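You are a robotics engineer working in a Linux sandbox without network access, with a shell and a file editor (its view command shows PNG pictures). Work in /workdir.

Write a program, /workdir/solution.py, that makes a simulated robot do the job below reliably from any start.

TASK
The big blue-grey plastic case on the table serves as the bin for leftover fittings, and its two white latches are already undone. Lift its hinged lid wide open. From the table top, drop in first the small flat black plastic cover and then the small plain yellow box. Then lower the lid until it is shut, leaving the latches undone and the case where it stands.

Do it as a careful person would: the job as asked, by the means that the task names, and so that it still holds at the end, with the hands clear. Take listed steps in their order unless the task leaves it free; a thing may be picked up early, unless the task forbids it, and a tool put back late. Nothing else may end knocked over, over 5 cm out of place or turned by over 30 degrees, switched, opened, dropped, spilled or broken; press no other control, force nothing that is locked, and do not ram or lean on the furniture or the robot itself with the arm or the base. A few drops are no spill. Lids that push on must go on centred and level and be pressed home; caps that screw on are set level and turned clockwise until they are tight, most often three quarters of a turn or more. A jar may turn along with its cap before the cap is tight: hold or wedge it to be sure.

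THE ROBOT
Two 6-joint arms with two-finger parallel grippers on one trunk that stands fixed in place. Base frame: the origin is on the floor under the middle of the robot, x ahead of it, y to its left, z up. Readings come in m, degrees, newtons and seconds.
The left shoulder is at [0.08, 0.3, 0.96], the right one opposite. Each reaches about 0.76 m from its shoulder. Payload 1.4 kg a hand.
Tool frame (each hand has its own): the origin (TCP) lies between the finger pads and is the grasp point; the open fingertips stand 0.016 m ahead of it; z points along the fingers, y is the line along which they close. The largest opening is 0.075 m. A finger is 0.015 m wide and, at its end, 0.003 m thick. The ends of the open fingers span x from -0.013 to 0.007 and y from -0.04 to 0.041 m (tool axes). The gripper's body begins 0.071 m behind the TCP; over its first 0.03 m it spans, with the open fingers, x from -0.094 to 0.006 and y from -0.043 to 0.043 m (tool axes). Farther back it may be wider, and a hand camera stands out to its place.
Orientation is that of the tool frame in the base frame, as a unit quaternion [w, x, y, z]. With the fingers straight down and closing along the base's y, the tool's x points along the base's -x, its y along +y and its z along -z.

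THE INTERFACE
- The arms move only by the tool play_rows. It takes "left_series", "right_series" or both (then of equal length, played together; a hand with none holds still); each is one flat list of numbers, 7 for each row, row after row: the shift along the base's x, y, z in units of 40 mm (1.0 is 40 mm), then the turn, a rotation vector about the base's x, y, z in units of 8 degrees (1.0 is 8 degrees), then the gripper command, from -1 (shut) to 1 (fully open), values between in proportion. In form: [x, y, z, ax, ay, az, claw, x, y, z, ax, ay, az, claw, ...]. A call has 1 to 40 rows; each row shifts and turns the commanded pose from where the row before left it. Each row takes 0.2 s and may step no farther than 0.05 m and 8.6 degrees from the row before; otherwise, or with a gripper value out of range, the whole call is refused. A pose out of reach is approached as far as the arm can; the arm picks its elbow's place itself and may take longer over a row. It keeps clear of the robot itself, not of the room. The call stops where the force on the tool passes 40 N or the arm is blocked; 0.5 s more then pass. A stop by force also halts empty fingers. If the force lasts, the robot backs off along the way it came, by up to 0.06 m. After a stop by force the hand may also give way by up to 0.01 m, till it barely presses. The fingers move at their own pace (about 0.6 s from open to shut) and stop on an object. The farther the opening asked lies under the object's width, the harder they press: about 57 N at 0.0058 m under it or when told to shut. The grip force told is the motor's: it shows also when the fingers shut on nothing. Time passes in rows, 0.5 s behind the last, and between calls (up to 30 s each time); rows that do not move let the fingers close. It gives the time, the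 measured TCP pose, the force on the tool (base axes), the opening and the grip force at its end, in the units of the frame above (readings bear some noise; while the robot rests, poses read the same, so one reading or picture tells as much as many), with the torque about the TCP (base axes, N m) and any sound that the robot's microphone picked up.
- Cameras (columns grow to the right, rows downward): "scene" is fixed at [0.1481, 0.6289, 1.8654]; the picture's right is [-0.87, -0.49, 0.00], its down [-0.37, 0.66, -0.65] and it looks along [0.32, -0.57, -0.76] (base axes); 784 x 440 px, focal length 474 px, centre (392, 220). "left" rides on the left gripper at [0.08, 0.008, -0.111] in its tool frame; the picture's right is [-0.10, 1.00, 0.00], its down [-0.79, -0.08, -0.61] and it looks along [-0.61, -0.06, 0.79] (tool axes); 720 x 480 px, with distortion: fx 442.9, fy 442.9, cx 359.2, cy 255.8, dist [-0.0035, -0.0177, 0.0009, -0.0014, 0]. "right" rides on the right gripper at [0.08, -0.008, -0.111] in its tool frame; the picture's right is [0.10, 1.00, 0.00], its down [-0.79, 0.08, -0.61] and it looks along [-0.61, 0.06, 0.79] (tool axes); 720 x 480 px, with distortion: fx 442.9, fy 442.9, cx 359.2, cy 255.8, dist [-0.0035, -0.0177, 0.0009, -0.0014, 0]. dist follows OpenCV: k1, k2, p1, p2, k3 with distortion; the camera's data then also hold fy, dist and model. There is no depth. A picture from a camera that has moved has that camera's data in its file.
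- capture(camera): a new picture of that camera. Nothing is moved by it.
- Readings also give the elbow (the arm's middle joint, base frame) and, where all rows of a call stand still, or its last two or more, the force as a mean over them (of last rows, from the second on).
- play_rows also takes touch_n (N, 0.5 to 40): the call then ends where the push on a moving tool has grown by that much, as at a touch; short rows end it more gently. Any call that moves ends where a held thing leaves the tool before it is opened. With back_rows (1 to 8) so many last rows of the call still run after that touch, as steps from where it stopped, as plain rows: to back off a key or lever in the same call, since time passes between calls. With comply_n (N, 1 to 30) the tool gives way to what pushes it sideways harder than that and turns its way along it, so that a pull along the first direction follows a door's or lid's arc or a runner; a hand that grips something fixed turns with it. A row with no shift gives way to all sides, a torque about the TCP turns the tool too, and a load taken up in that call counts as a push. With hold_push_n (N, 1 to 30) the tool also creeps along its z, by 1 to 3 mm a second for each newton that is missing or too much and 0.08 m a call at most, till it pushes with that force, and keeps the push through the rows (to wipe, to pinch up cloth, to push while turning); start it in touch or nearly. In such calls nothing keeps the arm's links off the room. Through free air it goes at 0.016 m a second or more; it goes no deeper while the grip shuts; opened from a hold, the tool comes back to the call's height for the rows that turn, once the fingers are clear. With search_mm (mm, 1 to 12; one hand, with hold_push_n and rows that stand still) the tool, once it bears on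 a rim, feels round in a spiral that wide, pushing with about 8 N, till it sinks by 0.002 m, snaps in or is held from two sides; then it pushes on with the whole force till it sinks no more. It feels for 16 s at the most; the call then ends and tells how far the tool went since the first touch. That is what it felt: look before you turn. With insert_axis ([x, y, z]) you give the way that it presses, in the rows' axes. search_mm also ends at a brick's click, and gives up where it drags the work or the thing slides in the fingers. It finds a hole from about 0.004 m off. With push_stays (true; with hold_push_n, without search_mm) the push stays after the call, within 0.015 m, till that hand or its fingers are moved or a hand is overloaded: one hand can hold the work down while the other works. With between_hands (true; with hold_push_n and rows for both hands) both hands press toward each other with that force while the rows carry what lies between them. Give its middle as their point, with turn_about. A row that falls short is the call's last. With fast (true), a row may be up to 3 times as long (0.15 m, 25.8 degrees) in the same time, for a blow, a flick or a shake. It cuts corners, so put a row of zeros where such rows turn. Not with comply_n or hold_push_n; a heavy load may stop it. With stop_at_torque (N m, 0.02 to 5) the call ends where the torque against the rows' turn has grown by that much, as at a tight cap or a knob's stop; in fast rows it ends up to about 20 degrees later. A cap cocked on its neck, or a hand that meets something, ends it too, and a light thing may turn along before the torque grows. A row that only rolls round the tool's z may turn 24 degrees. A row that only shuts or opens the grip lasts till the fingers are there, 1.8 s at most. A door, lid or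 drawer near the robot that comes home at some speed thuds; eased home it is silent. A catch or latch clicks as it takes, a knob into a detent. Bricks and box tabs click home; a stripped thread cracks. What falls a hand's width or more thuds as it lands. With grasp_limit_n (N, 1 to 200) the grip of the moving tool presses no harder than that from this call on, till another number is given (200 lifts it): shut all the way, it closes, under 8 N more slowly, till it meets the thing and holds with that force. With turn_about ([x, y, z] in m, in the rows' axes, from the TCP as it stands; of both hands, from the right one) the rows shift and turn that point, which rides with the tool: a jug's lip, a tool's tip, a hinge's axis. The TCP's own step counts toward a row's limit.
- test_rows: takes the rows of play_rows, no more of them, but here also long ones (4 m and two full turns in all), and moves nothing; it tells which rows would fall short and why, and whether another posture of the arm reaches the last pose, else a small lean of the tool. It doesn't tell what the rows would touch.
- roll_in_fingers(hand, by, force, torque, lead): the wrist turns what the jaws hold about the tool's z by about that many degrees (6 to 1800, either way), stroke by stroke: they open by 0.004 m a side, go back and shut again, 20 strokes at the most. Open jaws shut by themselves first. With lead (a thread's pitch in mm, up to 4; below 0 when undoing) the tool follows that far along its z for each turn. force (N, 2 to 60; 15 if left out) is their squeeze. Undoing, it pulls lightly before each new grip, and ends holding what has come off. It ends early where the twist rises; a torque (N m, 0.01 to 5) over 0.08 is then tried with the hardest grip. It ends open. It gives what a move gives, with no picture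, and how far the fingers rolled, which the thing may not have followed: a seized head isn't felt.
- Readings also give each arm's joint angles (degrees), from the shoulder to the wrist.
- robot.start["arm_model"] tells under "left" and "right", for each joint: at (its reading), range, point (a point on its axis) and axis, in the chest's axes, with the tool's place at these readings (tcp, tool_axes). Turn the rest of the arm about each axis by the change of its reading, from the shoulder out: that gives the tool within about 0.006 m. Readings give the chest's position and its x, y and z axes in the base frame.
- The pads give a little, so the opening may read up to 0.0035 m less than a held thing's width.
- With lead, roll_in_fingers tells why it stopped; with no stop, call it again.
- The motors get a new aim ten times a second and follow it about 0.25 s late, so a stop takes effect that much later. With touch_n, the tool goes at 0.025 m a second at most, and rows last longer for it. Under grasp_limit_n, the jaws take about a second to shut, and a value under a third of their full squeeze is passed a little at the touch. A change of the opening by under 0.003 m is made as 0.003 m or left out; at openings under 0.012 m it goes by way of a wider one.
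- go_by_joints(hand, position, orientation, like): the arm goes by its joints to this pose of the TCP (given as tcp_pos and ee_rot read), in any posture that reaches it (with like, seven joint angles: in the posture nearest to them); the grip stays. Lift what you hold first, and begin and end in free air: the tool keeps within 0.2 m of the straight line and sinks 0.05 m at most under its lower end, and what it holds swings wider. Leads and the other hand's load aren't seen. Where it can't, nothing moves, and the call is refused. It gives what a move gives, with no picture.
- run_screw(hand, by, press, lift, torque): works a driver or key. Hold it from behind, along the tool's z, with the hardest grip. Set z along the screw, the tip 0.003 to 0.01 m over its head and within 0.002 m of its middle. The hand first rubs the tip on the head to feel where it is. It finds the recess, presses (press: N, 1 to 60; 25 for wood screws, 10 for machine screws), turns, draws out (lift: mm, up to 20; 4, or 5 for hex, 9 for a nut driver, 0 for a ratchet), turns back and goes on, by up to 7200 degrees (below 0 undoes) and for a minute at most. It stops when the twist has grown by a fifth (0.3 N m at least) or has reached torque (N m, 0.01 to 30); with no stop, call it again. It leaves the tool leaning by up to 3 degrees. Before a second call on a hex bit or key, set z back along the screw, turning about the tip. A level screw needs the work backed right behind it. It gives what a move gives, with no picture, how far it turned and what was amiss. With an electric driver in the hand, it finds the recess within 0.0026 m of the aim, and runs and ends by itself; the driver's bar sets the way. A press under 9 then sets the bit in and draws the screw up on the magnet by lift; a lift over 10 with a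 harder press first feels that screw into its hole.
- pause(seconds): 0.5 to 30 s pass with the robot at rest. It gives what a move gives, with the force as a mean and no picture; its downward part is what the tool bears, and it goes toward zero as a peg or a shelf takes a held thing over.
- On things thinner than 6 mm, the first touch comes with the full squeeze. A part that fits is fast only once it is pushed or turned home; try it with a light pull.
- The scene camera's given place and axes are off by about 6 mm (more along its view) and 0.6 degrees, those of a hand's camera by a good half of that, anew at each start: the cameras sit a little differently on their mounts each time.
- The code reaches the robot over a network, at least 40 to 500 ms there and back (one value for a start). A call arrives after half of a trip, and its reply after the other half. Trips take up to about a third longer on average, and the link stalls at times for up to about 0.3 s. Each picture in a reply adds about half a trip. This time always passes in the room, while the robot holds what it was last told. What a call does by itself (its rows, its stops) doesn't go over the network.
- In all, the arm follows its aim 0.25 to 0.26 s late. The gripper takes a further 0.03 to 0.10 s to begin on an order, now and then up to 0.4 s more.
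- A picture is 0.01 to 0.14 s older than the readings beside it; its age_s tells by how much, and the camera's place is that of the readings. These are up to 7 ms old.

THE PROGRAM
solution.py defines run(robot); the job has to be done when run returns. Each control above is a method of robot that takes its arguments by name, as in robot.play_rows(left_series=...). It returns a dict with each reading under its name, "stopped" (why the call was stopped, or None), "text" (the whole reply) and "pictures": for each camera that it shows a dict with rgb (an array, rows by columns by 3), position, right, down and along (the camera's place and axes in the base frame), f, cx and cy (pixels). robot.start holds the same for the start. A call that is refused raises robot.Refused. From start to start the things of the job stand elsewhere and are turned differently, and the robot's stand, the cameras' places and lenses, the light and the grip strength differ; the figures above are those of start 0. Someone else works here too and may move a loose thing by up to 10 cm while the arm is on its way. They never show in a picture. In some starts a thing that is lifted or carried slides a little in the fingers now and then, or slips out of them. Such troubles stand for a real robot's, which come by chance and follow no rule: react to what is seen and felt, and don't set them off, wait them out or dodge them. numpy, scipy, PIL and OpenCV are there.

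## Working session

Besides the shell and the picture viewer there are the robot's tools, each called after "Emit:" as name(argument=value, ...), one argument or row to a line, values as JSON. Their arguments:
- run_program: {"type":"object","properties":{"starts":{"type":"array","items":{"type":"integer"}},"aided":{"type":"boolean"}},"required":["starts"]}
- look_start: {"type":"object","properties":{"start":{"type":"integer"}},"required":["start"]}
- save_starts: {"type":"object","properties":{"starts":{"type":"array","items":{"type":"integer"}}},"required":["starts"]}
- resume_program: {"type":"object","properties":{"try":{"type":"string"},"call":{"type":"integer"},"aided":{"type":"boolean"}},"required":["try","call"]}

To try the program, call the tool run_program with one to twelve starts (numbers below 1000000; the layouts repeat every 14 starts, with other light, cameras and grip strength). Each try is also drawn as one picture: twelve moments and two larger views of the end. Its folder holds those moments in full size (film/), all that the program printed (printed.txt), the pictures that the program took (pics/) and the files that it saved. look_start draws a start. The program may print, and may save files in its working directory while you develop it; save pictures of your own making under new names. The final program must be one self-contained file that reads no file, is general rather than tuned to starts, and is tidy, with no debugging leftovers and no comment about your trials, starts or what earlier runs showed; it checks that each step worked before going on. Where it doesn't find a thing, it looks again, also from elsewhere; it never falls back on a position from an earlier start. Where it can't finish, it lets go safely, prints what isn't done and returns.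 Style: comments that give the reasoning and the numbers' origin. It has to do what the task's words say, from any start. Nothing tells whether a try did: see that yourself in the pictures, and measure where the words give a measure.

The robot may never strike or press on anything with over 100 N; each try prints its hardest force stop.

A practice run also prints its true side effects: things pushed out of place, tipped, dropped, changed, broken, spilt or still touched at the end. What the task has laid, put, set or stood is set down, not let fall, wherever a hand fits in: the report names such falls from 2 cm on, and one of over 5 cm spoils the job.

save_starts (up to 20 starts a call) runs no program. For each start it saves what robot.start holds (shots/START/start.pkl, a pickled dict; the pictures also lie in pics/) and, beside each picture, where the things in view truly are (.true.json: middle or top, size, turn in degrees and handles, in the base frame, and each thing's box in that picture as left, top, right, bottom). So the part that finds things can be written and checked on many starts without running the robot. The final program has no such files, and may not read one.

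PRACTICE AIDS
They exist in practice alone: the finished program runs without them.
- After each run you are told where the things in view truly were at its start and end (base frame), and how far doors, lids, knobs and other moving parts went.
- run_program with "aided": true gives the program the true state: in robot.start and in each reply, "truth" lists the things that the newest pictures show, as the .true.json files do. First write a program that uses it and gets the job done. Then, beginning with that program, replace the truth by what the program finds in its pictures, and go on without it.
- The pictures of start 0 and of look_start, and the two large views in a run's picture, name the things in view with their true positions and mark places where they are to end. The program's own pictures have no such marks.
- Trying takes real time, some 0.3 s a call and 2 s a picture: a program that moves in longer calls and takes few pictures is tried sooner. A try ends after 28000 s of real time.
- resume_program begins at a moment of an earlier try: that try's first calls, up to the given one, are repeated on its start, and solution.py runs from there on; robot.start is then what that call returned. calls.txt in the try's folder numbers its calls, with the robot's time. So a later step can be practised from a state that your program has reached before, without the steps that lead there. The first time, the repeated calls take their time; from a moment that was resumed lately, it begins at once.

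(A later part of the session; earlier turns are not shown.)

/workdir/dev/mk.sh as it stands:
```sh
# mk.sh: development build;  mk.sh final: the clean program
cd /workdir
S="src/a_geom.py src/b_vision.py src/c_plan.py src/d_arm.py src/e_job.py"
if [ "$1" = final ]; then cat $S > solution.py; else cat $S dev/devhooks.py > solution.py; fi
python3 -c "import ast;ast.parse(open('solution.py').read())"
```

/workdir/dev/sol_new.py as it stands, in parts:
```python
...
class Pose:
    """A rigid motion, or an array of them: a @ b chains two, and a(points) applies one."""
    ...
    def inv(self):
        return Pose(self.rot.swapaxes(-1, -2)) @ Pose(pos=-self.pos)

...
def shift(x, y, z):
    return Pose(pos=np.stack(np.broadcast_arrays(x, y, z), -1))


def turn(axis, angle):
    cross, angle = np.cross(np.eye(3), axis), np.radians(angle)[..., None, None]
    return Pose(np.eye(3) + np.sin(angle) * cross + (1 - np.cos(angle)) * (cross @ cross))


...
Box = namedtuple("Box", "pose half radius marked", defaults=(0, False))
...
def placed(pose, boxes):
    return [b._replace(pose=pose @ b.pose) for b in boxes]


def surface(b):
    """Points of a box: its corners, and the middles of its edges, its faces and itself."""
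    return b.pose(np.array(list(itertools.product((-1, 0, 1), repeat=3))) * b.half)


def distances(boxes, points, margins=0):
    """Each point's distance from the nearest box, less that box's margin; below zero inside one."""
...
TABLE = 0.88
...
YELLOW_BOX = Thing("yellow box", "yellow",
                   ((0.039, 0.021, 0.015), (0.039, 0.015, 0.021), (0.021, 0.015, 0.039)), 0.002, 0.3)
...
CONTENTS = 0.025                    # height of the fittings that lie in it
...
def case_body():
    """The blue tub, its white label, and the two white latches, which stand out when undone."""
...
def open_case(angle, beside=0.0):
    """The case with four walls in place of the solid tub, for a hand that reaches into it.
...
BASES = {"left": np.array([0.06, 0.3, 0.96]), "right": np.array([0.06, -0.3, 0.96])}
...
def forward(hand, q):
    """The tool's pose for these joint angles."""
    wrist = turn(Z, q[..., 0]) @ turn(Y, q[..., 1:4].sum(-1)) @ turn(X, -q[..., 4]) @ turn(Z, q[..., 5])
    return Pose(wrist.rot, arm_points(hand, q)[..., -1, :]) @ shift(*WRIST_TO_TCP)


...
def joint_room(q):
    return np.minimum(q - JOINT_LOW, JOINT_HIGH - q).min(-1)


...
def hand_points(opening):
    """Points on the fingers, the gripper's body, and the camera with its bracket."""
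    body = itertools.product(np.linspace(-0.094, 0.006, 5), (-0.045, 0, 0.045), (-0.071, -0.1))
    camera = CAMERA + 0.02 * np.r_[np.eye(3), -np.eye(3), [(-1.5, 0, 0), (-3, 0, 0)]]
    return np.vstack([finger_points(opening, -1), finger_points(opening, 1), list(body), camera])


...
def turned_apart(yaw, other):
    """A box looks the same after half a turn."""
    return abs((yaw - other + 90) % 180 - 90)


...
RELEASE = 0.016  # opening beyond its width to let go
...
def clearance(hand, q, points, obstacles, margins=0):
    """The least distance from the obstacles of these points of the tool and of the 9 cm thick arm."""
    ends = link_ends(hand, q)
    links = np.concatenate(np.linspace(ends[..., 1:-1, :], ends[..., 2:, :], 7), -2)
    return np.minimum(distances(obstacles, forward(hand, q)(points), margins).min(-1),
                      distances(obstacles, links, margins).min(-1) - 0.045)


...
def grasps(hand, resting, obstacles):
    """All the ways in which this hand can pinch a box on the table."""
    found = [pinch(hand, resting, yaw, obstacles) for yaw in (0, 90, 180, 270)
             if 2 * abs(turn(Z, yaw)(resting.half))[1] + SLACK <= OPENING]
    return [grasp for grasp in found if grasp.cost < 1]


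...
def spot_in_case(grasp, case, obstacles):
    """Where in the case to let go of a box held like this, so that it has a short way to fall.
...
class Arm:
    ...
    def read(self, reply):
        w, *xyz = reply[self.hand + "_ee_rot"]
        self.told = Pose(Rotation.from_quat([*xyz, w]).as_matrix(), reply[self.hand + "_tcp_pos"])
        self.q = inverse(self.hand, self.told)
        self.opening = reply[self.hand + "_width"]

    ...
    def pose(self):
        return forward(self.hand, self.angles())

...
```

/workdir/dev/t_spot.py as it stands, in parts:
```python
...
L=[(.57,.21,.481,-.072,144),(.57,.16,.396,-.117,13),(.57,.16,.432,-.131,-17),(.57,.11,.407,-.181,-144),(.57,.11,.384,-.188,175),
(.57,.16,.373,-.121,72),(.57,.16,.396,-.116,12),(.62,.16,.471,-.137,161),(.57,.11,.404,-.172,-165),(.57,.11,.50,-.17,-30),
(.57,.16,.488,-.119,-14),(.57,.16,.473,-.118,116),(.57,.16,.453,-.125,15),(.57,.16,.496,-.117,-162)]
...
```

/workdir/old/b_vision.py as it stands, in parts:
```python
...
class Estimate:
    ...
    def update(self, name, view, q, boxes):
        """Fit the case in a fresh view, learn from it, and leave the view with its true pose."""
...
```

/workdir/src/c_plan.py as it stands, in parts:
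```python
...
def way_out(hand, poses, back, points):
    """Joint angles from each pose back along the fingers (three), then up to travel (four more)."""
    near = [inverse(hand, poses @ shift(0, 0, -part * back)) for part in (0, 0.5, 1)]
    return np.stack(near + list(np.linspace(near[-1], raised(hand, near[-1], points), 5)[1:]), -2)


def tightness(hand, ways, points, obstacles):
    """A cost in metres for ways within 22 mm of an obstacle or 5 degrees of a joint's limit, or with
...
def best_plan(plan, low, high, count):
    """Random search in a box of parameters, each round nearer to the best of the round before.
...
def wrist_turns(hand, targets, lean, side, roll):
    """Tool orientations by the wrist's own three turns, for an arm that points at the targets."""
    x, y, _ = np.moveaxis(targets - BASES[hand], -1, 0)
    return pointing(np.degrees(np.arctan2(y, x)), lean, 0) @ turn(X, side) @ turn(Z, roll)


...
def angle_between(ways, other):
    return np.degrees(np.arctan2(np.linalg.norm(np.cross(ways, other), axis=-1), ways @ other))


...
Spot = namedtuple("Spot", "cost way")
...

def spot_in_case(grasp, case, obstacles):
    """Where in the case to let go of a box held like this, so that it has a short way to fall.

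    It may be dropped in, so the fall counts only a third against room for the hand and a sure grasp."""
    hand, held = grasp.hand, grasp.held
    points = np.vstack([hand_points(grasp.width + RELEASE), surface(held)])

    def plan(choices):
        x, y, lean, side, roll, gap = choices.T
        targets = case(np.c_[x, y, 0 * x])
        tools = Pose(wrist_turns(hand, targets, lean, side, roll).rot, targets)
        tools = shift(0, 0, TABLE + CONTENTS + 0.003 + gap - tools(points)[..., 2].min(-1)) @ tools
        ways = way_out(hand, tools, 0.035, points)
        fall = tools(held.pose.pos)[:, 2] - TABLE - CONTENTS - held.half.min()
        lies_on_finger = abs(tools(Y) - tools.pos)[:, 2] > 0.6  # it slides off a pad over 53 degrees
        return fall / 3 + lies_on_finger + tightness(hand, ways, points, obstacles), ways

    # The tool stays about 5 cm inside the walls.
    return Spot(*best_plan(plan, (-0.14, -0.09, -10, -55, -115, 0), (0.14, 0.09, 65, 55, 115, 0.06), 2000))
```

View /workdir/dev/z.png

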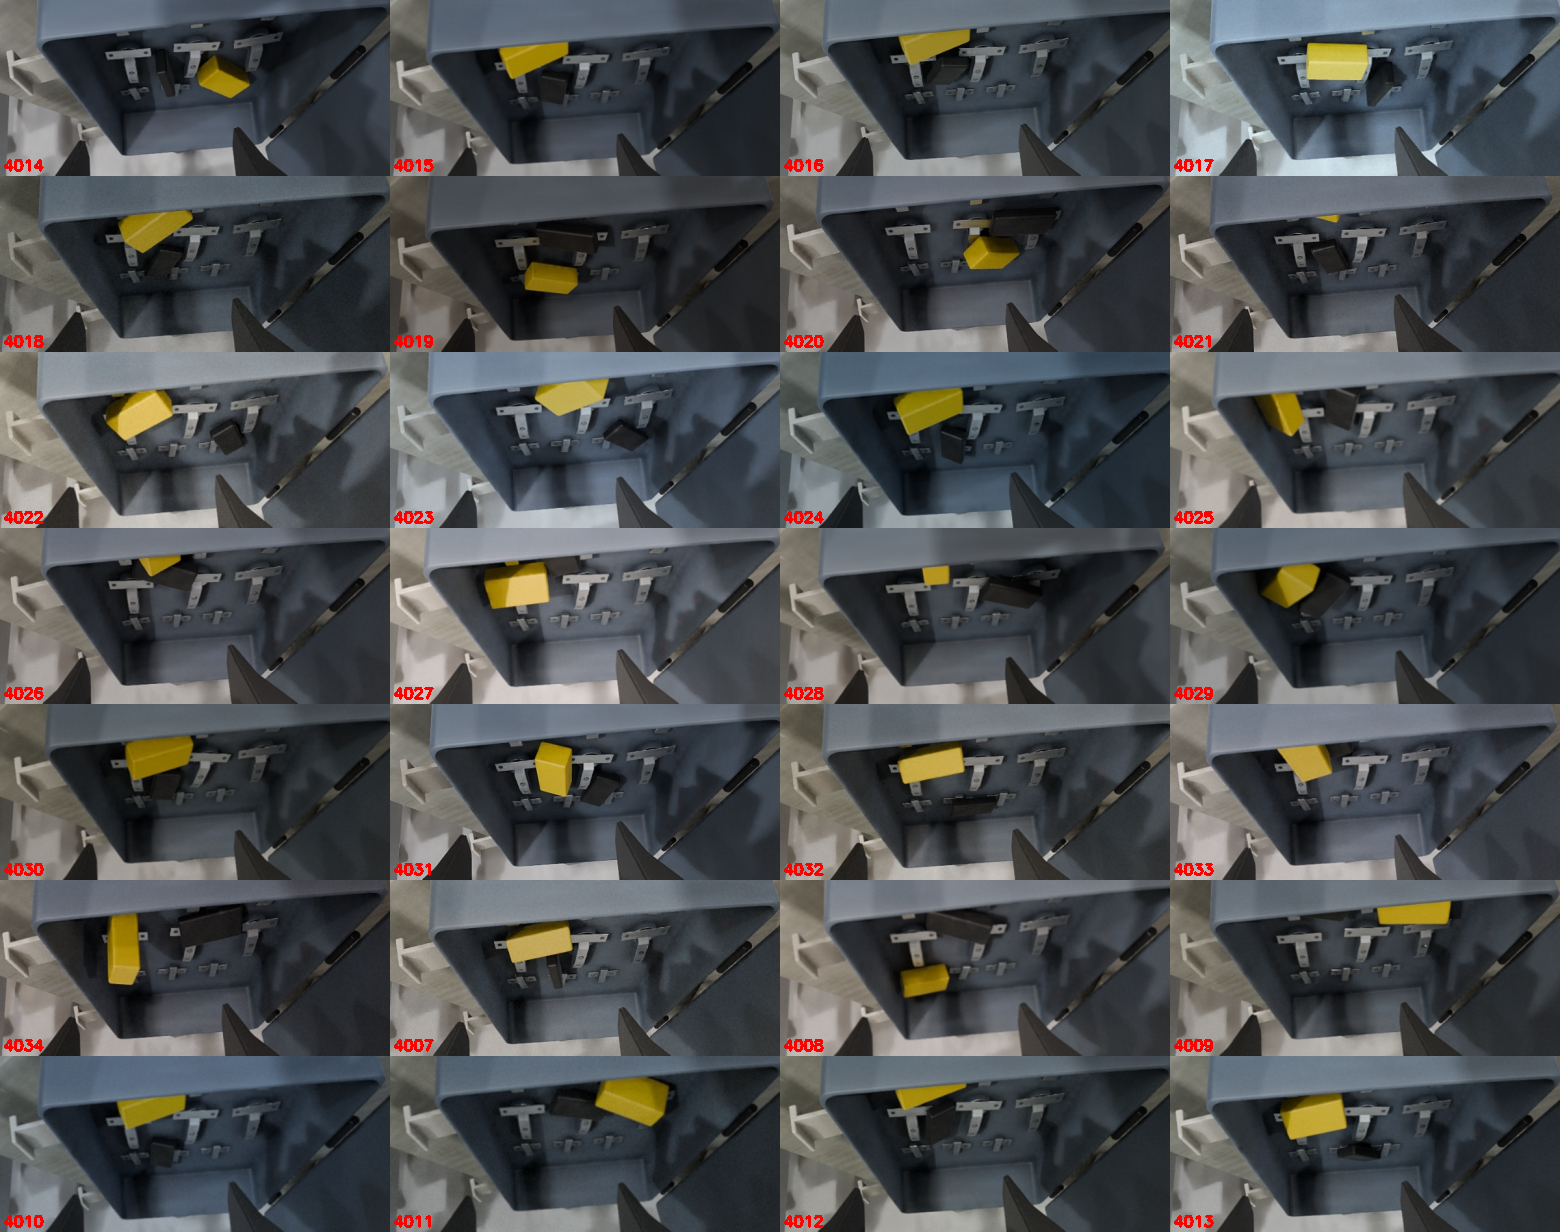

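```bash
cd /workdir && cp solution.py dev/sol_new.py && cat > dev/t_tilt.py <<'E'
import sys; sys.path.insert(0,'/workdir/dev')
import importlib
M=importlib.import_module(sys.argv[1] if len(sys.argv)>1 else 'sol_new'); globals().update({k:v for k,v in vars(M).items() if not k.startswith('__')})
from t_spot import L
from multiprocessing import Pool
def plan(rest,case,sc,wide,others,inc):
    gs=[g for h in BASES for g in grasps(h,rest,sc+others)]
    ps=[(g,spot_in_case(g,case,wide+inc)) for g in gs]; ps=[p for p in ps if p[1].cost<1]
    if not ps: return [np.nan]*10,None
    g,s=min(ps,key=lambda p:p[0].cost+p[1].cost)
    pts=np.vstack([hand_points(g.width+RELEASE),surface(g.held)])
    tool=forward(g.hand,s.way[0]); b=tool@g.held.pose; low=tool(surface(g.held))[:,2].min()-TABLE-CONTENTS
    tilt=np.degrees(np.arccos(abs(b.rot[2,g.held.half.argmax()])))
    c=case.inv()(b.pos)
    return [g.hand=='left',g.cost*1e3,s.cost*1e3,low*1e3,clearance(g.hand,s.way,pts,sc).min()*1e3,tilt,c[0]*1e3,c[1]*1e3,g.width*1e3,np.degrees(np.arcsin(abs(tool.rot[2,1])))],b.pos
def one(a):
    i,seed=a
    cx,cy,x,y,yaw=L[i]; rng=np.random.default_rng(seed*100+i+7)
    case=shift(cx,cy,TABLE)@turn(Z,-30); sc=placed(case,open_case(96)); wide=placed(case,open_case(96,0.2))
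    yb=Box(shift(cx-.16,cy-.17,TABLE+.039)@turn(Z,180),np.array([.021,.015,.039]),.002,True)
    if seed==0:
        r0,p=plan(Box(shift(x,y,TABLE+.008)@turn(Z,yaw),np.array([.04,.02,.008]),.003,True),case,sc,wide,[yb],[])
        inc=[Box(shift(*p[:2],TABLE+CONTENTS),np.array([.035,.035,.02]))] if p is not None else []
        return r0,plan(yb,case,sc,wide,[],inc)[0]
    inc=[Box(shift(*case((rng.uniform(-.1,.1),rng.uniform(-.08,0),0))[:2],TABLE+CONTENTS),np.array([.035,.035,.02]))]
    half=np.array(YELLOW_BOX.rests[2 if seed==1 else rng.integers(2)])
    while True:
        rest=Box(shift(cx+rng.uniform(-.22,-.04),cy+rng.uniform(-.29,-.12),TABLE+half[2])@turn(Z,rng.uniform(0,180)),half,.002,True)
        if distances(placed(case,case_body()),surface(rest)).min()>0.004: break
    return [np.nan]*10,plan(rest,case,sc,wide,[],inc)[0]
if __name__=='__main__':
    np.set_printoptions(precision=0,suppress=True,linewidth=170)
    jobs=[(i,s) for s in (0,1,2) for i in range(14)]
    with Pool() as p: R=np.array(p.map(one,jobs,1),float)
    print('left gcost scost low clear tilt x y width padtilt')
    for j,r in zip(jobs,R): print(j,r[1],r[0] if j[1]==0 else '')
E
time python3 dev/t_tilt.py
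```

```text
left gcost scost low clear tilt x y width padtilt
(0, 0) [   0.    8.   24.   41.   24.   35. -119.  -68.   42.   25.] [   1.   18.    1.    3.   28.   90. -102.   67.   40.    1.]
(1, 0) [  0.   6.  18.  22.  24.  28. -94. -67.  42.  18.] [  1.  11.   2.   3.  35.  89. -28.  62.  40.   3.]
(2, 0) [  0.   6.  18.  22.  24.  28. -94. -67.  42.  18.] [  1.  11.   1.   3.  45.  90.  44. -48.  40.   1.]
(3, 0) [  0.   6.  12.   5.  26.  31. -85. -27.  42.  30.] [ 0.  4. 12.  3. 32. 48. 69. -8. 40. 36.]
(4, 0) [   0.    6.   12.    5.   26.   34. -114.  -14.   42.   33.] [ 0.  1. 13.  4. 29. 44. 21. 14. 40. 34.]
(5, 0) [  0.   6.  22.  37.  31.  28. -61. -77.  42.   6.] [   0.    2.   23.   43.   22.   61. -117.  -36.   40.   30.]
(6, 0) [  0.   6.  18.  22.  24.  28. -94. -67.  42.  18.] [  1.  10.   2.   3.  30.  87. -54.  31.  40.   1.]
(7, 0) [   0.    9.   23.   38.   23.   32. -111.  -56.   42.   28.] [ 1. 12.  1.  3. 24. 90. 15. 21. 40.  1.]
(8, 0) [  0.   6.  12.   5.  26.  31. -85. -27.  42.  30.] [ 0.  1. 13.  3. 41. 31. 38. 15. 40. 19.]
(9, 0) [  0.   6.  12.   5.  26.  31. -85. -27.  42.  30.] [ 0. 10. 12.  3. 32. 50. 70. -8. 40. 36.]
(10, 0) [  0.   6.  18.  22.  24.  28. -94. -67.  42.  18.] [  1.  14.   1.   3.  25.  90.  61. -60.  40.   0.]
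(11, 0) [   0.    6.   22.   38.   26.   28. -131.  -78.   42.    7.] [  0.   1.  25.  42.  22.  55. -58. -49.  40.  29.]
(12, 0) [  0.   6.  18.  22.  24.  28. -94. -67.  42.  18.] [  1.  25.   1.   3.  41.  90. 101.  21.  40.   1.]
(13, 0) [  0.   6.  21.  32.  30.  32. -57. -74.  42.  23.] [   0.    9.   22.   48.   23.   80. -113.  -30.   40.   34.]
(0, 1) [  1.  23.   9.   3.  40.   1. -66.  41.  42.   1.] 
(1, 1) [   1.    5.    9.    3.   30.    1. -129.   26.   42.    0.] 
(2, 1) [  1.  18.   3.   3.  27.  86. -75.  69.  42.   5.] 
(3, 1) [   0.    6.   10.    3.   31.   35. -102.  -13.   30.   35.] 
(4, 1) [ 0.  9. 13.  7. 42. 44. 35. 20. 42. 31.] 
(5, 1) [   0.    6.   21.   33.   26.   33. -126.  -62.   30.   27.] 
(6, 1) [   1.   15.    9.    3.   49.    0. -105.   40.   30.    0.] 
(7, 1) [   0.   19.   25.   60.   24.   83. -112.  -52.   30.   32.] 
(8, 1) [  0.  18.  11.   3.  26.  33. -76. -36.  42.  32.] 
(9, 1) [ 0.  4. 15. 19. 31. 58. 32. 19. 42. 33.] 
(10, 1) [  1.  12.   6.   7.  29.  79. -35.  65.  42.  13.] 
(11, 1) [ 1. 15.  2.  3. 23. 84. 46. 78. 42.  6.] 
(12, 1) [ 1. 12.  9.  3. 47.  1. -0. 58. 30.  1.] 
(13, 1) [   0.    7.   15.   16.   22.   35. -114.  -38.   30.   33.] 
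(0, 2) [ 1. 47.  4.  3. 42. 87. 23. 57. 30.  0.] 
(1, 2) [nan nan nan nan nan nan nan nan nan nan] 
(2, 2) [  1.   5.   3.   3.  22.  87. -90.  55.  42.  10.] 
(3, 2) [  0.   1.  11.   3.  26.  41. -97.  76.  30.  30.] 
(4, 2) [  1.  15.   3.   3.  33.  90. -15.  55.  30.   1.] 
(5, 2) [  0.   6.  22.  46.  23.  68. -99. -52.  42.  26.] 
(6, 2) [   1.    7.    1.    3.   24.   90. -109.   29.   42.    1.] 
(7, 2) [ 1. 43.  1.  3. 24. 89. 45. 65. 42.  3.] 
(8, 2) [  0.  14.   6.   4.  25.  85. -94.  51.  30.  33.] 
(9, 2) [  1.  37.   1.   3.  34.  90. -57.  59.  42.   2.] 
(10, 2) [  1.  11.   3.   3.  46.  90. -33.  48.  30.   0.] 
(11, 2) [  0.   5.  26.  54.  23.  68. -99. -62.  30.  35.] 
(12, 2) [ 1. 40.  1.  3. 41. 89. 25. 57. 42.  2.] 
(13, 2) [  0.  37.  27.  51.  24.  54. -26. -58.  42.  36.] 
real	2m38.913s
user	5m3.977s
sys	0m6.684s
```

```bash
cd /workdir && python3 - <<'E'
p='src/c_plan.py'; s=open(p).read()
old=s[s.index('def spot_in_case'):]
new='''def spot_in_case(grasp, case, obstacles):
    """Where in the case to let go of a box held like this, so that it lies down after a short fall.

    It may be dropped in, so the fall counts only a third against room for the hand and a sure grasp.
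    On its end it would hold the lid up. It tips from 28 degrees on, and 50 allow for uneven ground."""
    hand, held = grasp.hand, grasp.held
    points = np.vstack([hand_points(grasp.width + RELEASE), surface(held)])

    def plan(choices):
        x, y, lean, side, roll, gap = choices.T
        targets = case(np.c_[x, y, 0 * x])
        tools = Pose(wrist_turns(hand, targets, lean, side, roll).rot, targets)
        tools = shift(0, 0, TABLE + CONTENTS + 0.003 + gap - tools(points)[..., 2].min(-1)) @ tools
        ways, let_go = way_out(hand, tools, 0.035, points), tools @ held.pose
        fall = let_go.pos[:, 2] - TABLE - CONTENTS - held.half.min()
        too_upright = np.maximum(abs(angle_between(let_go.rot[..., held.half.argmax()], Z) - 90) - 40, 0)
        lies_on_finger = abs(tools.rot[:, 2, 1]) > 0.6  # it slides off a pad over 53 degrees
        return fall / 3 + 0.002 * too_upright + lies_on_finger + tightness(hand, ways, points, obstacles), ways

    # The tool stays about 5 cm inside the walls.
    return Spot(*best_plan(plan, (-0.14, -0.09, -10, -55, -115, 0), (0.14, 0.09, 65, 55, 115, 0.06), 2000))
'''
open(p,'w').write(s.replace(old,new))
E
cat src/a_geom.py src/b_vision.py src/c_plan.py src/d_arm.py src/e_job.py > dev/sol_new.py; time python3 dev/t_tilt.py
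```

```text
left gcost scost low clear tilt x y width padtilt
(0, 0) [  1.  30.   7.   3.  32.  58. 109.  59.  42.   5.] [   1.   18.    1.    3.   28.   90. -102.   67.   40.    1.]
(1, 0) [  0.   6.  27.  52.  25.  53.  92. -44.  42.  33.] [  1.  11.   3.   6.  24.  89. -40.  41.  40.   5.]
(2, 0) [  0.   6.  27.  52.  25.  53.  92. -44.  42.  33.] [  1.  11.   1.   3.  45.  90.  44. -48.  40.   1.]
(3, 0) [   0.    6.   13.    5.   21.   50. -110.   68.   42.   33.] [ 0.  4. 19. 24. 29. 51. 27.  7. 40. 36.]
(4, 0) [   0.    6.   13.   12.   31.   52. -106.   60.   42.   23.] [ 0.  1. 14.  9. 26. 52. 13. 22. 40. 37.]
(5, 0) [  0.   6.  27.  52.  25.  53.  73. -30.  42.  32.] [  0.   2.  21.  35.  23.  67. -98. -25.  40.  36.]
(6, 0) [  0.   6.  27.  52.  25.  53.  92. -44.  42.  33.] [  1.  10.   2.   4.  23.  90. -66. -45.  40.   7.]
(7, 0) [   0.   14.   24.   51.   24.   70. -119.  -47.   42.   28.] [ 1. 12.  1.  3. 24. 90. 15. 21. 40.  1.]
(8, 0) [  0.   6.  13.  10.  26.  54.  62. -11.  42.  32.] [  0.   1.  12.   3.  22.  51. -11.  31.  40.  35.]
(9, 0) [   0.    6.   13.   12.   31.   52. -106.   60.   42.   23.] [ 0. 10. 13.  8. 30. 52. 66. 10. 40. 35.]
(10, 0) [  0.   6.  27.  52.  25.  53.  92. -44.  42.  33.] [  1.  14.   1.   3.  25.  90.  61. -60.  40.   0.]
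(11, 0) [  0.   6.  27.  52.  25.  53.  92. -44.  42.  33.] [   0.    1.   23.   38.   25.   56. -102.  -48.   40.   24.]
(12, 0) [  0.   6.  27.  52.  25.  53.  92. -44.  42.  33.] [  1.  25.   1.   3.  41.  90. 101.  21.  40.   1.]
(13, 0) [  0.   6.  27.  52.  25.  53.  73. -30.  42.  32.] [   0.    9.   22.   48.   23.   80. -113.  -30.   40.   34.]
(0, 1) [  1.  23.   9.   3.  29.  62. -61. -64.  42.  24.] 
(1, 1) [  1.   5.  10.   3.  27.  58. -52. -59.  42.  27.] 
(2, 1) [  1.  20.   2.   3.  23.  86. -91.  65.  42.   1.] 
(3, 1) [ 0.  6. 12.  7. 41. 52. 34. 27. 30. 32.] 
(4, 1) [ 0.  9. 16. 19. 50. 50. 55. 17. 42. 36.] 
(5, 1) [  0.   6.  25.  45.  23.  55.  89. -36.  30.  30.] 
(6, 1) [  1.  15.  10.   3.  37.  57.  59. -64.  30.  36.] 
(7, 1) [   0.   19.   25.   60.   24.   83. -112.  -52.   30.   32.] 
(8, 1) [   0.   24.   14.   11.   23.   55. -132.   -8.   42.   35.] 
(9, 1) [  0.   4.  13.  11.  22.  55.  41. -38.  42.  34.] 
(10, 1) [  1.  12.   5.   3.  23.  75. -92.  72.  42.   9.] 
(11, 1) [  1.  12.   4.   3.  27.  79. -26. -64.  42.   4.] 
(12, 1) [  1.  12.   8.   3.  24.  68. -32. -19.  30.   5.] 
(13, 1) [   0.    4.   20.    7.   22.   52. -104.  -22.   30.   33.] 
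(0, 2) [ 1. 47.  4.  3. 42. 87. 23. 57. 30.  0.] 
(1, 2) [nan nan nan nan nan nan nan nan nan nan] 
(2, 2) [  1.   5.   3.   3.  22.  87. -90.  55.  42.  10.] 
(3, 2) [   0.    1.    8.    3.   23.   73. -101.  -23.   30.   34.] 
(4, 2) [  1.  15.   3.   3.  33.  90. -15.  55.  30.   1.] 
(5, 2) [   0.    6.   23.   44.   21.   71. -101.  -54.   42.   25.] 
(6, 2) [   1.    7.    1.    3.   24.   90. -109.   29.   42.    1.] 
(7, 2) [ 1. 43.  1.  3. 24. 89. 45. 65. 42.  3.] 
(8, 2) [  0.  14.   6.   4.  25.  85. -94.  51.  30.  33.] 
(9, 2) [  1.  37.   1.   3.  34.  90. -57.  59.  42.   2.] 
(10, 2) [  1.  11.   3.   3.  46.  90. -33.  48.  30.   0.] 
(11, 2) [  0.   5.  26.  51.  33.  61.  14. -36.  30.  36.] 
(12, 2) [ 1. 40.  1.  3. 41. 89. 25. 57. 42.  2.] 
(13, 2) [  0.  37.  20.  27.  21.  51. -74. -38.  42.  36.] 
real	2m24.620s
user	4m39.513s
sys	0m5.912s
```

```bash
cd /workdir && cat > dev/t_tilt2.py <<'E'
import sys; sys.path.insert(0,'/workdir/dev')
from sol_new import *
from t_spot import L
from multiprocessing import Pool
def one(a):
    cx,cy,dx,dy,ix,iy=a
    case=shift(cx,cy,TABLE)@turn(Z,-30); sc=placed(case,open_case(96)); wide=placed(case,open_case(96,0.2))
    yb=Box(shift(cx-.16+dx,cy-.17+dy,TABLE+.039)@turn(Z,180),np.array([.021,.015,.039]),.002,True)
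    inc=[Box(shift(*case((ix,iy,0))[:2],TABLE+CONTENTS),np.array([.035,.035,.02]))]
    out=[str(a)]
    for g in [g for h in BASES for g in grasps(h,yb,sc)]:
        s=spot_in_case(g,case,wide+inc)
        pts=np.vstack([hand_points(g.width+RELEASE),surface(g.held)])
        tool=forward(g.hand,s.way[0]); b=tool@g.held.pose; low=tool(surface(g.held))[:,2].min()-TABLE-CONTENTS
        tilt=np.degrees(np.arccos(abs(b.rot[2,g.held.half.argmax()]))); c=case.inv()(b.pos)
        gp=np.vstack([hand_points(g.opening),surface(g.held)])
        out.append(f"  {g.hand:5} w{g.width*1e3:.0f} g{g.cost*1e3:.0f} s{s.cost*1e3:.0f} | grasp lean {angle_between(g.pose.rot[:,2],-Z):.0f} handclear {clearance(g.hand,g.way,hand_points(g.opening),sc).min()*1e3:.0f} loadclear {clearance(g.hand,g.way,gp,sc).min()*1e3:.0f} room {joint_room(g.way).min():.0f} elbow {g.way[:,2].min():.0f} | low {low*1e3:.0f} tilt {tilt:.0f} clear {clearance(g.hand,s.way,pts,sc).min()*1e3:.0f} at {c[0]*1e3:.0f},{c[1]*1e3:.0f}")
    return '\n'.join(out)
if __name__=='__main__':
    jobs=[(.57,.21,0,0,-.1,.067),(.57,.21,0.002,-0.003,.05,0),(.57,.16,0,0,-.1,-.03),(.57,.16,0,0,.04,-.05),(.62,.16,0,0,0,.02),(.57,.11,0,0,.03,.02)]
    with Pool() as p: print('\n'.join(p.map(one,jobs,1)))
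E
time python3 dev/t_tilt2.py
```

```text
(0.57, 0.21, 0, 0, -0.1, 0.067)
  left  w42 g30 s7 | grasp lean 9 handclear 28 loadclear 18 room 5 elbow 43 | low 3 tilt 58 clear 32 at 109,59
  left  w30 g43 s9 | grasp lean 12 handclear 10 loadclear 10 room 5 elbow 39 | low 3 tilt 55 clear 48 at 86,-53
  right w42 g25 s27 | grasp lean 30 handclear 36 loadclear 22 room 3 elbow 57 | low 56 tilt 78 clear 21 at -133,-58
  right w30 g57 s36 | grasp lean 22 handclear 5 loadclear 5 room 15 elbow 41 | low 63 tilt 47 clear 26 at -84,-77
  right w42 g8 s36 | grasp lean 24 handclear 28 loadclear 22 room 11 elbow 38 | low 63 tilt 47 clear 29 at -115,-60
(0.57, 0.21, 0.002, -0.003, 0.05, 0)
  left  w42 g28 s8 | grasp lean 11 handclear 28 loadclear 16 room 5 elbow 42 | low 3 tilt 54 clear 23 at 122,60
  left  w30 g42 s10 | grasp lean 12 handclear 11 loadclear 11 room 5 elbow 38 | low 3 tilt 61 clear 24 at -126,72
  right w42 g24 s27 | grasp lean 30 handclear 38 loadclear 25 room 4 elbow 57 | low 56 tilt 78 clear 21 at -133,-58
  right w30 g51 s34 | grasp lean 21 handclear 6 loadclear 6 room 11 elbow 37 | low 63 tilt 48 clear 26 at -119,-75
  right w42 g8 s38 | grasp lean 25 handclear 30 loadclear 25 room 11 elbow 38 | low 62 tilt 46 clear 28 at -81,-61
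(0.57, 0.16, 0, 0, -0.1, -0.03)
  left  w42 g42 s8 | grasp lean 13 handclear 26 loadclear 14 room 5 elbow 34 | low 3 tilt 53 clear 27 at 118,53
  left  w30 g52 s10 | grasp lean 17 handclear 6 loadclear 6 room 8 elbow 35 | low 3 tilt 52 clear 47 at 10,-51
  right w42 g16 s22 | grasp lean 14 handclear 37 loadclear 22 room 5 elbow 50 | low 48 tilt 80 clear 28 at 50,-19
  right w30 g55 s21 | grasp lean 17 handclear 6 loadclear 6 room 4 elbow 36 | low 35 tilt 54 clear 23 at 69,-37
  right w42 g6 s27 | grasp lean 18 handclear 22 loadclear 22 room 7 elbow 41 | low 52 tilt 53 clear 25 at 73,-30
(0.57, 0.16, 0, 0, 0.04, -0.05)
  left  w42 g42 s8 | grasp lean 13 handclear 26 loadclear 14 room 5 elbow 34 | low 3 tilt 53 clear 36 at 65,60
  left  w30 g52 s9 | grasp lean 17 handclear 6 loadclear 6 room 8 elbow 35 | low 3 tilt 61 clear 23 at -97,68
  right w42 g16 s20 | grasp lean 14 handclear 37 loadclear 22 room 5 elbow 50 | low 39 tilt 56 clear 26 at -115,-67
  right w30 g55 s26 | grasp lean 17 handclear 6 loadclear 6 room 4 elbow 36 | low 48 tilt 54 clear 27 at 80,-52
  right w42 g6 s27 | grasp lean 18 handclear 22 loadclear 22 room 7 elbow 41 | low 52 tilt 53 clear 25 at 92,-44
(0.62, 0.16, 0, 0, 0, 0.02)
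  left  w42 g63 s9 | grasp lean 22 handclear 13 loadclear 6 room 13 elbow 36 | low 4 tilt 66 clear 27 at 12,-69
  left  w30 g72 s7 | grasp lean 60 handclear 5 loadclear 5 room 29 elbow 77 | low 3 tilt 78 clear 35 at -55,-45
  right w42 g14 s24 | grasp lean 21 handclear 34 loadclear 22 room 5 elbow 41 | low 51 tilt 70 clear 24 at -119,-47
  right w30 g57 s32 | grasp lean 22 handclear 5 loadclear 5 room 16 elbow 40 | low 55 tilt 48 clear 22 at -129,-79
  right w42 g9 s44 | grasp lean 31 handclear 32 loadclear 22 room 12 elbow 39 | low 61 tilt 44 clear 25 at -67,-75
(0.57, 0.11, 0, 0, 0.03, 0.02)
  left  w30 g65 s6 | grasp lean 22 handclear 5 loadclear 5 room 1 elbow 37 | low 3 tilt 82 clear 27 at -15,-63
  left  w42 g59 s8 | grasp lean 21 handclear 15 loadclear 6 room 13 elbow 36 | low 3 tilt 66 clear 24 at -31,-59
  left  w30 g72 s4 | grasp lean 60 handclear 5 loadclear 5 room 26 elbow 63 | low 5 tilt 90 clear 23 at -88,74
  right w42 g10 s15 | grasp lean 20 handclear 33 loadclear 22 room 5 elbow 68 | low 17 tilt 57 clear 26 at -109,-18
  right w30 g46 s10 | grasp lean 12 handclear 9 loadclear 9 room 4 elbow 43 | low 3 tilt 58 clear 31 at -91,56
  right w42 g6 s13 | grasp lean 19 handclear 22 loadclear 22 room 10 elbow 53 | low 12 tilt 52 clear 31 at -106,60
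real	0m18.257s
user	0m34.703s
sys	0m1.261s
```

```bash
cd /workdir && python3 - <<'E'
p='src/c_plan.py'; s=open(p).read()
old=s[s.index("        too_upright ="):s.index("    # The tool stays about 5 cm")]
new='''        tilt = turned_apart(angle_between(let_go.rot[..., held.half.argmax()], Z), 0)
        lies_on_finger = abs(tools.rot[:, 2, 1]) > 0.6  # it slides off a pad over 53 degrees
        cost = fall / 3 + 0.002 * np.maximum(50 - tilt, 0) + lies_on_finger
        return cost + tightness(hand, ways, points, obstacles), ways

'''
s=s.replace(old,new)
s=s.replace('''    On its end it would hold the lid up. It tips from 28 degrees on, and 50 allow for uneven ground."""''',
'''    On its end it would hold the lid up: it tips from a tilt of 28 degrees on, and 50 allow for
    landing on the uneven fittings."""''')
open(p,'w').write(s)
E
bash dev/mk.sh final; awk 'length>112' solution.py; sed -n '/^def spot_in_case/,/^$/p;' solution.py | head -5; tail -24 src/c_plan.py; cp solution.py dev/sol_new.py; python3 dev/t_tilt2.py | head -7; md5sum solution.py
```

```text
def spot_in_case(grasp, case, obstacles):
    """Where in the case to let go of a box held like this, so that it lies down after a short fall.


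def spot_in_case(grasp, case, obstacles):
    """Where in the case to let go of a box held like this, so that it lies down after a short fall.

    It may be dropped in, so the fall counts only a third against room for the hand and a sure grasp.
    On its end it would hold the lid up: it tips from a tilt of 28 degrees on, and 50 allow for
    landing on the uneven fittings."""
    hand, held = grasp.hand, grasp.held
    points = np.vstack([hand_points(grasp.width + RELEASE), surface(held)])

    def plan(choices):
        x, y, lean, side, roll, gap = choices.T
        targets = case(np.c_[x, y, 0 * x])
        tools = Pose(wrist_turns(hand, targets, lean, side, roll).rot, targets)
        tools = shift(0, 0, TABLE + CONTENTS + 0.003 + gap - tools(points)[..., 2].min(-1)) @ tools
        ways, let_go = way_out(hand, tools, 0.035, points), tools @ held.pose
        fall = let_go.pos[:, 2] - TABLE - CONTENTS - held.half.min()
        tilt = turned_apart(angle_between(let_go.rot[..., held.half.argmax()], Z), 0)
        lies_on_finger = abs(tools.rot[:, 2, 1]) > 0.6  # it slides off a pad over 53 degrees
        cost = fall / 3 + 0.002 * np.maximum(50 - tilt, 0) + lies_on_finger
        return cost + tightness(hand, ways, points, obstacles), ways

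    # The tool stays about 5 cm inside the walls.
    return Spot(*best_plan(plan, (-0.14, -0.09, -10, -55, -115, 0), (0.14, 0.09, 65, 55, 115, 0.06), 2000))
(0.57, 0.21, 0, 0, -0.1, 0.067)
  left  w42 g30 s7 | grasp lean 9 handclear 28 loadclear 18 room 5 elbow 43 | low 3 tilt 58 clear 32 at 109,59
  left  w30 g43 s9 | grasp lean 12 handclear 10 loadclear 10 room 5 elbow 39 | low 3 tilt 55 clear 48 at 86,-53
  right w42 g25 s27 | grasp lean 30 handclear 36 loadclear 22 room 3 elbow 57 | low 56 tilt 78 clear 21 at -133,-58
  right w30 g57 s36 | grasp lean 22 handclear 5 loadclear 5 room 15 elbow 41 | low 63 tilt 47 clear 26 at -84,-77
  right w42 g8 s36 | grasp lean 24 handclear 28 loadclear 22 room 11 elbow 38 | low 63 tilt 47 clear 29 at -115,-60
(0.57, 0.21, 0.002, -0.003, 0.05, 0)
9665907cf6272f8ab66c29d3f68a1f0d  solution.py
```

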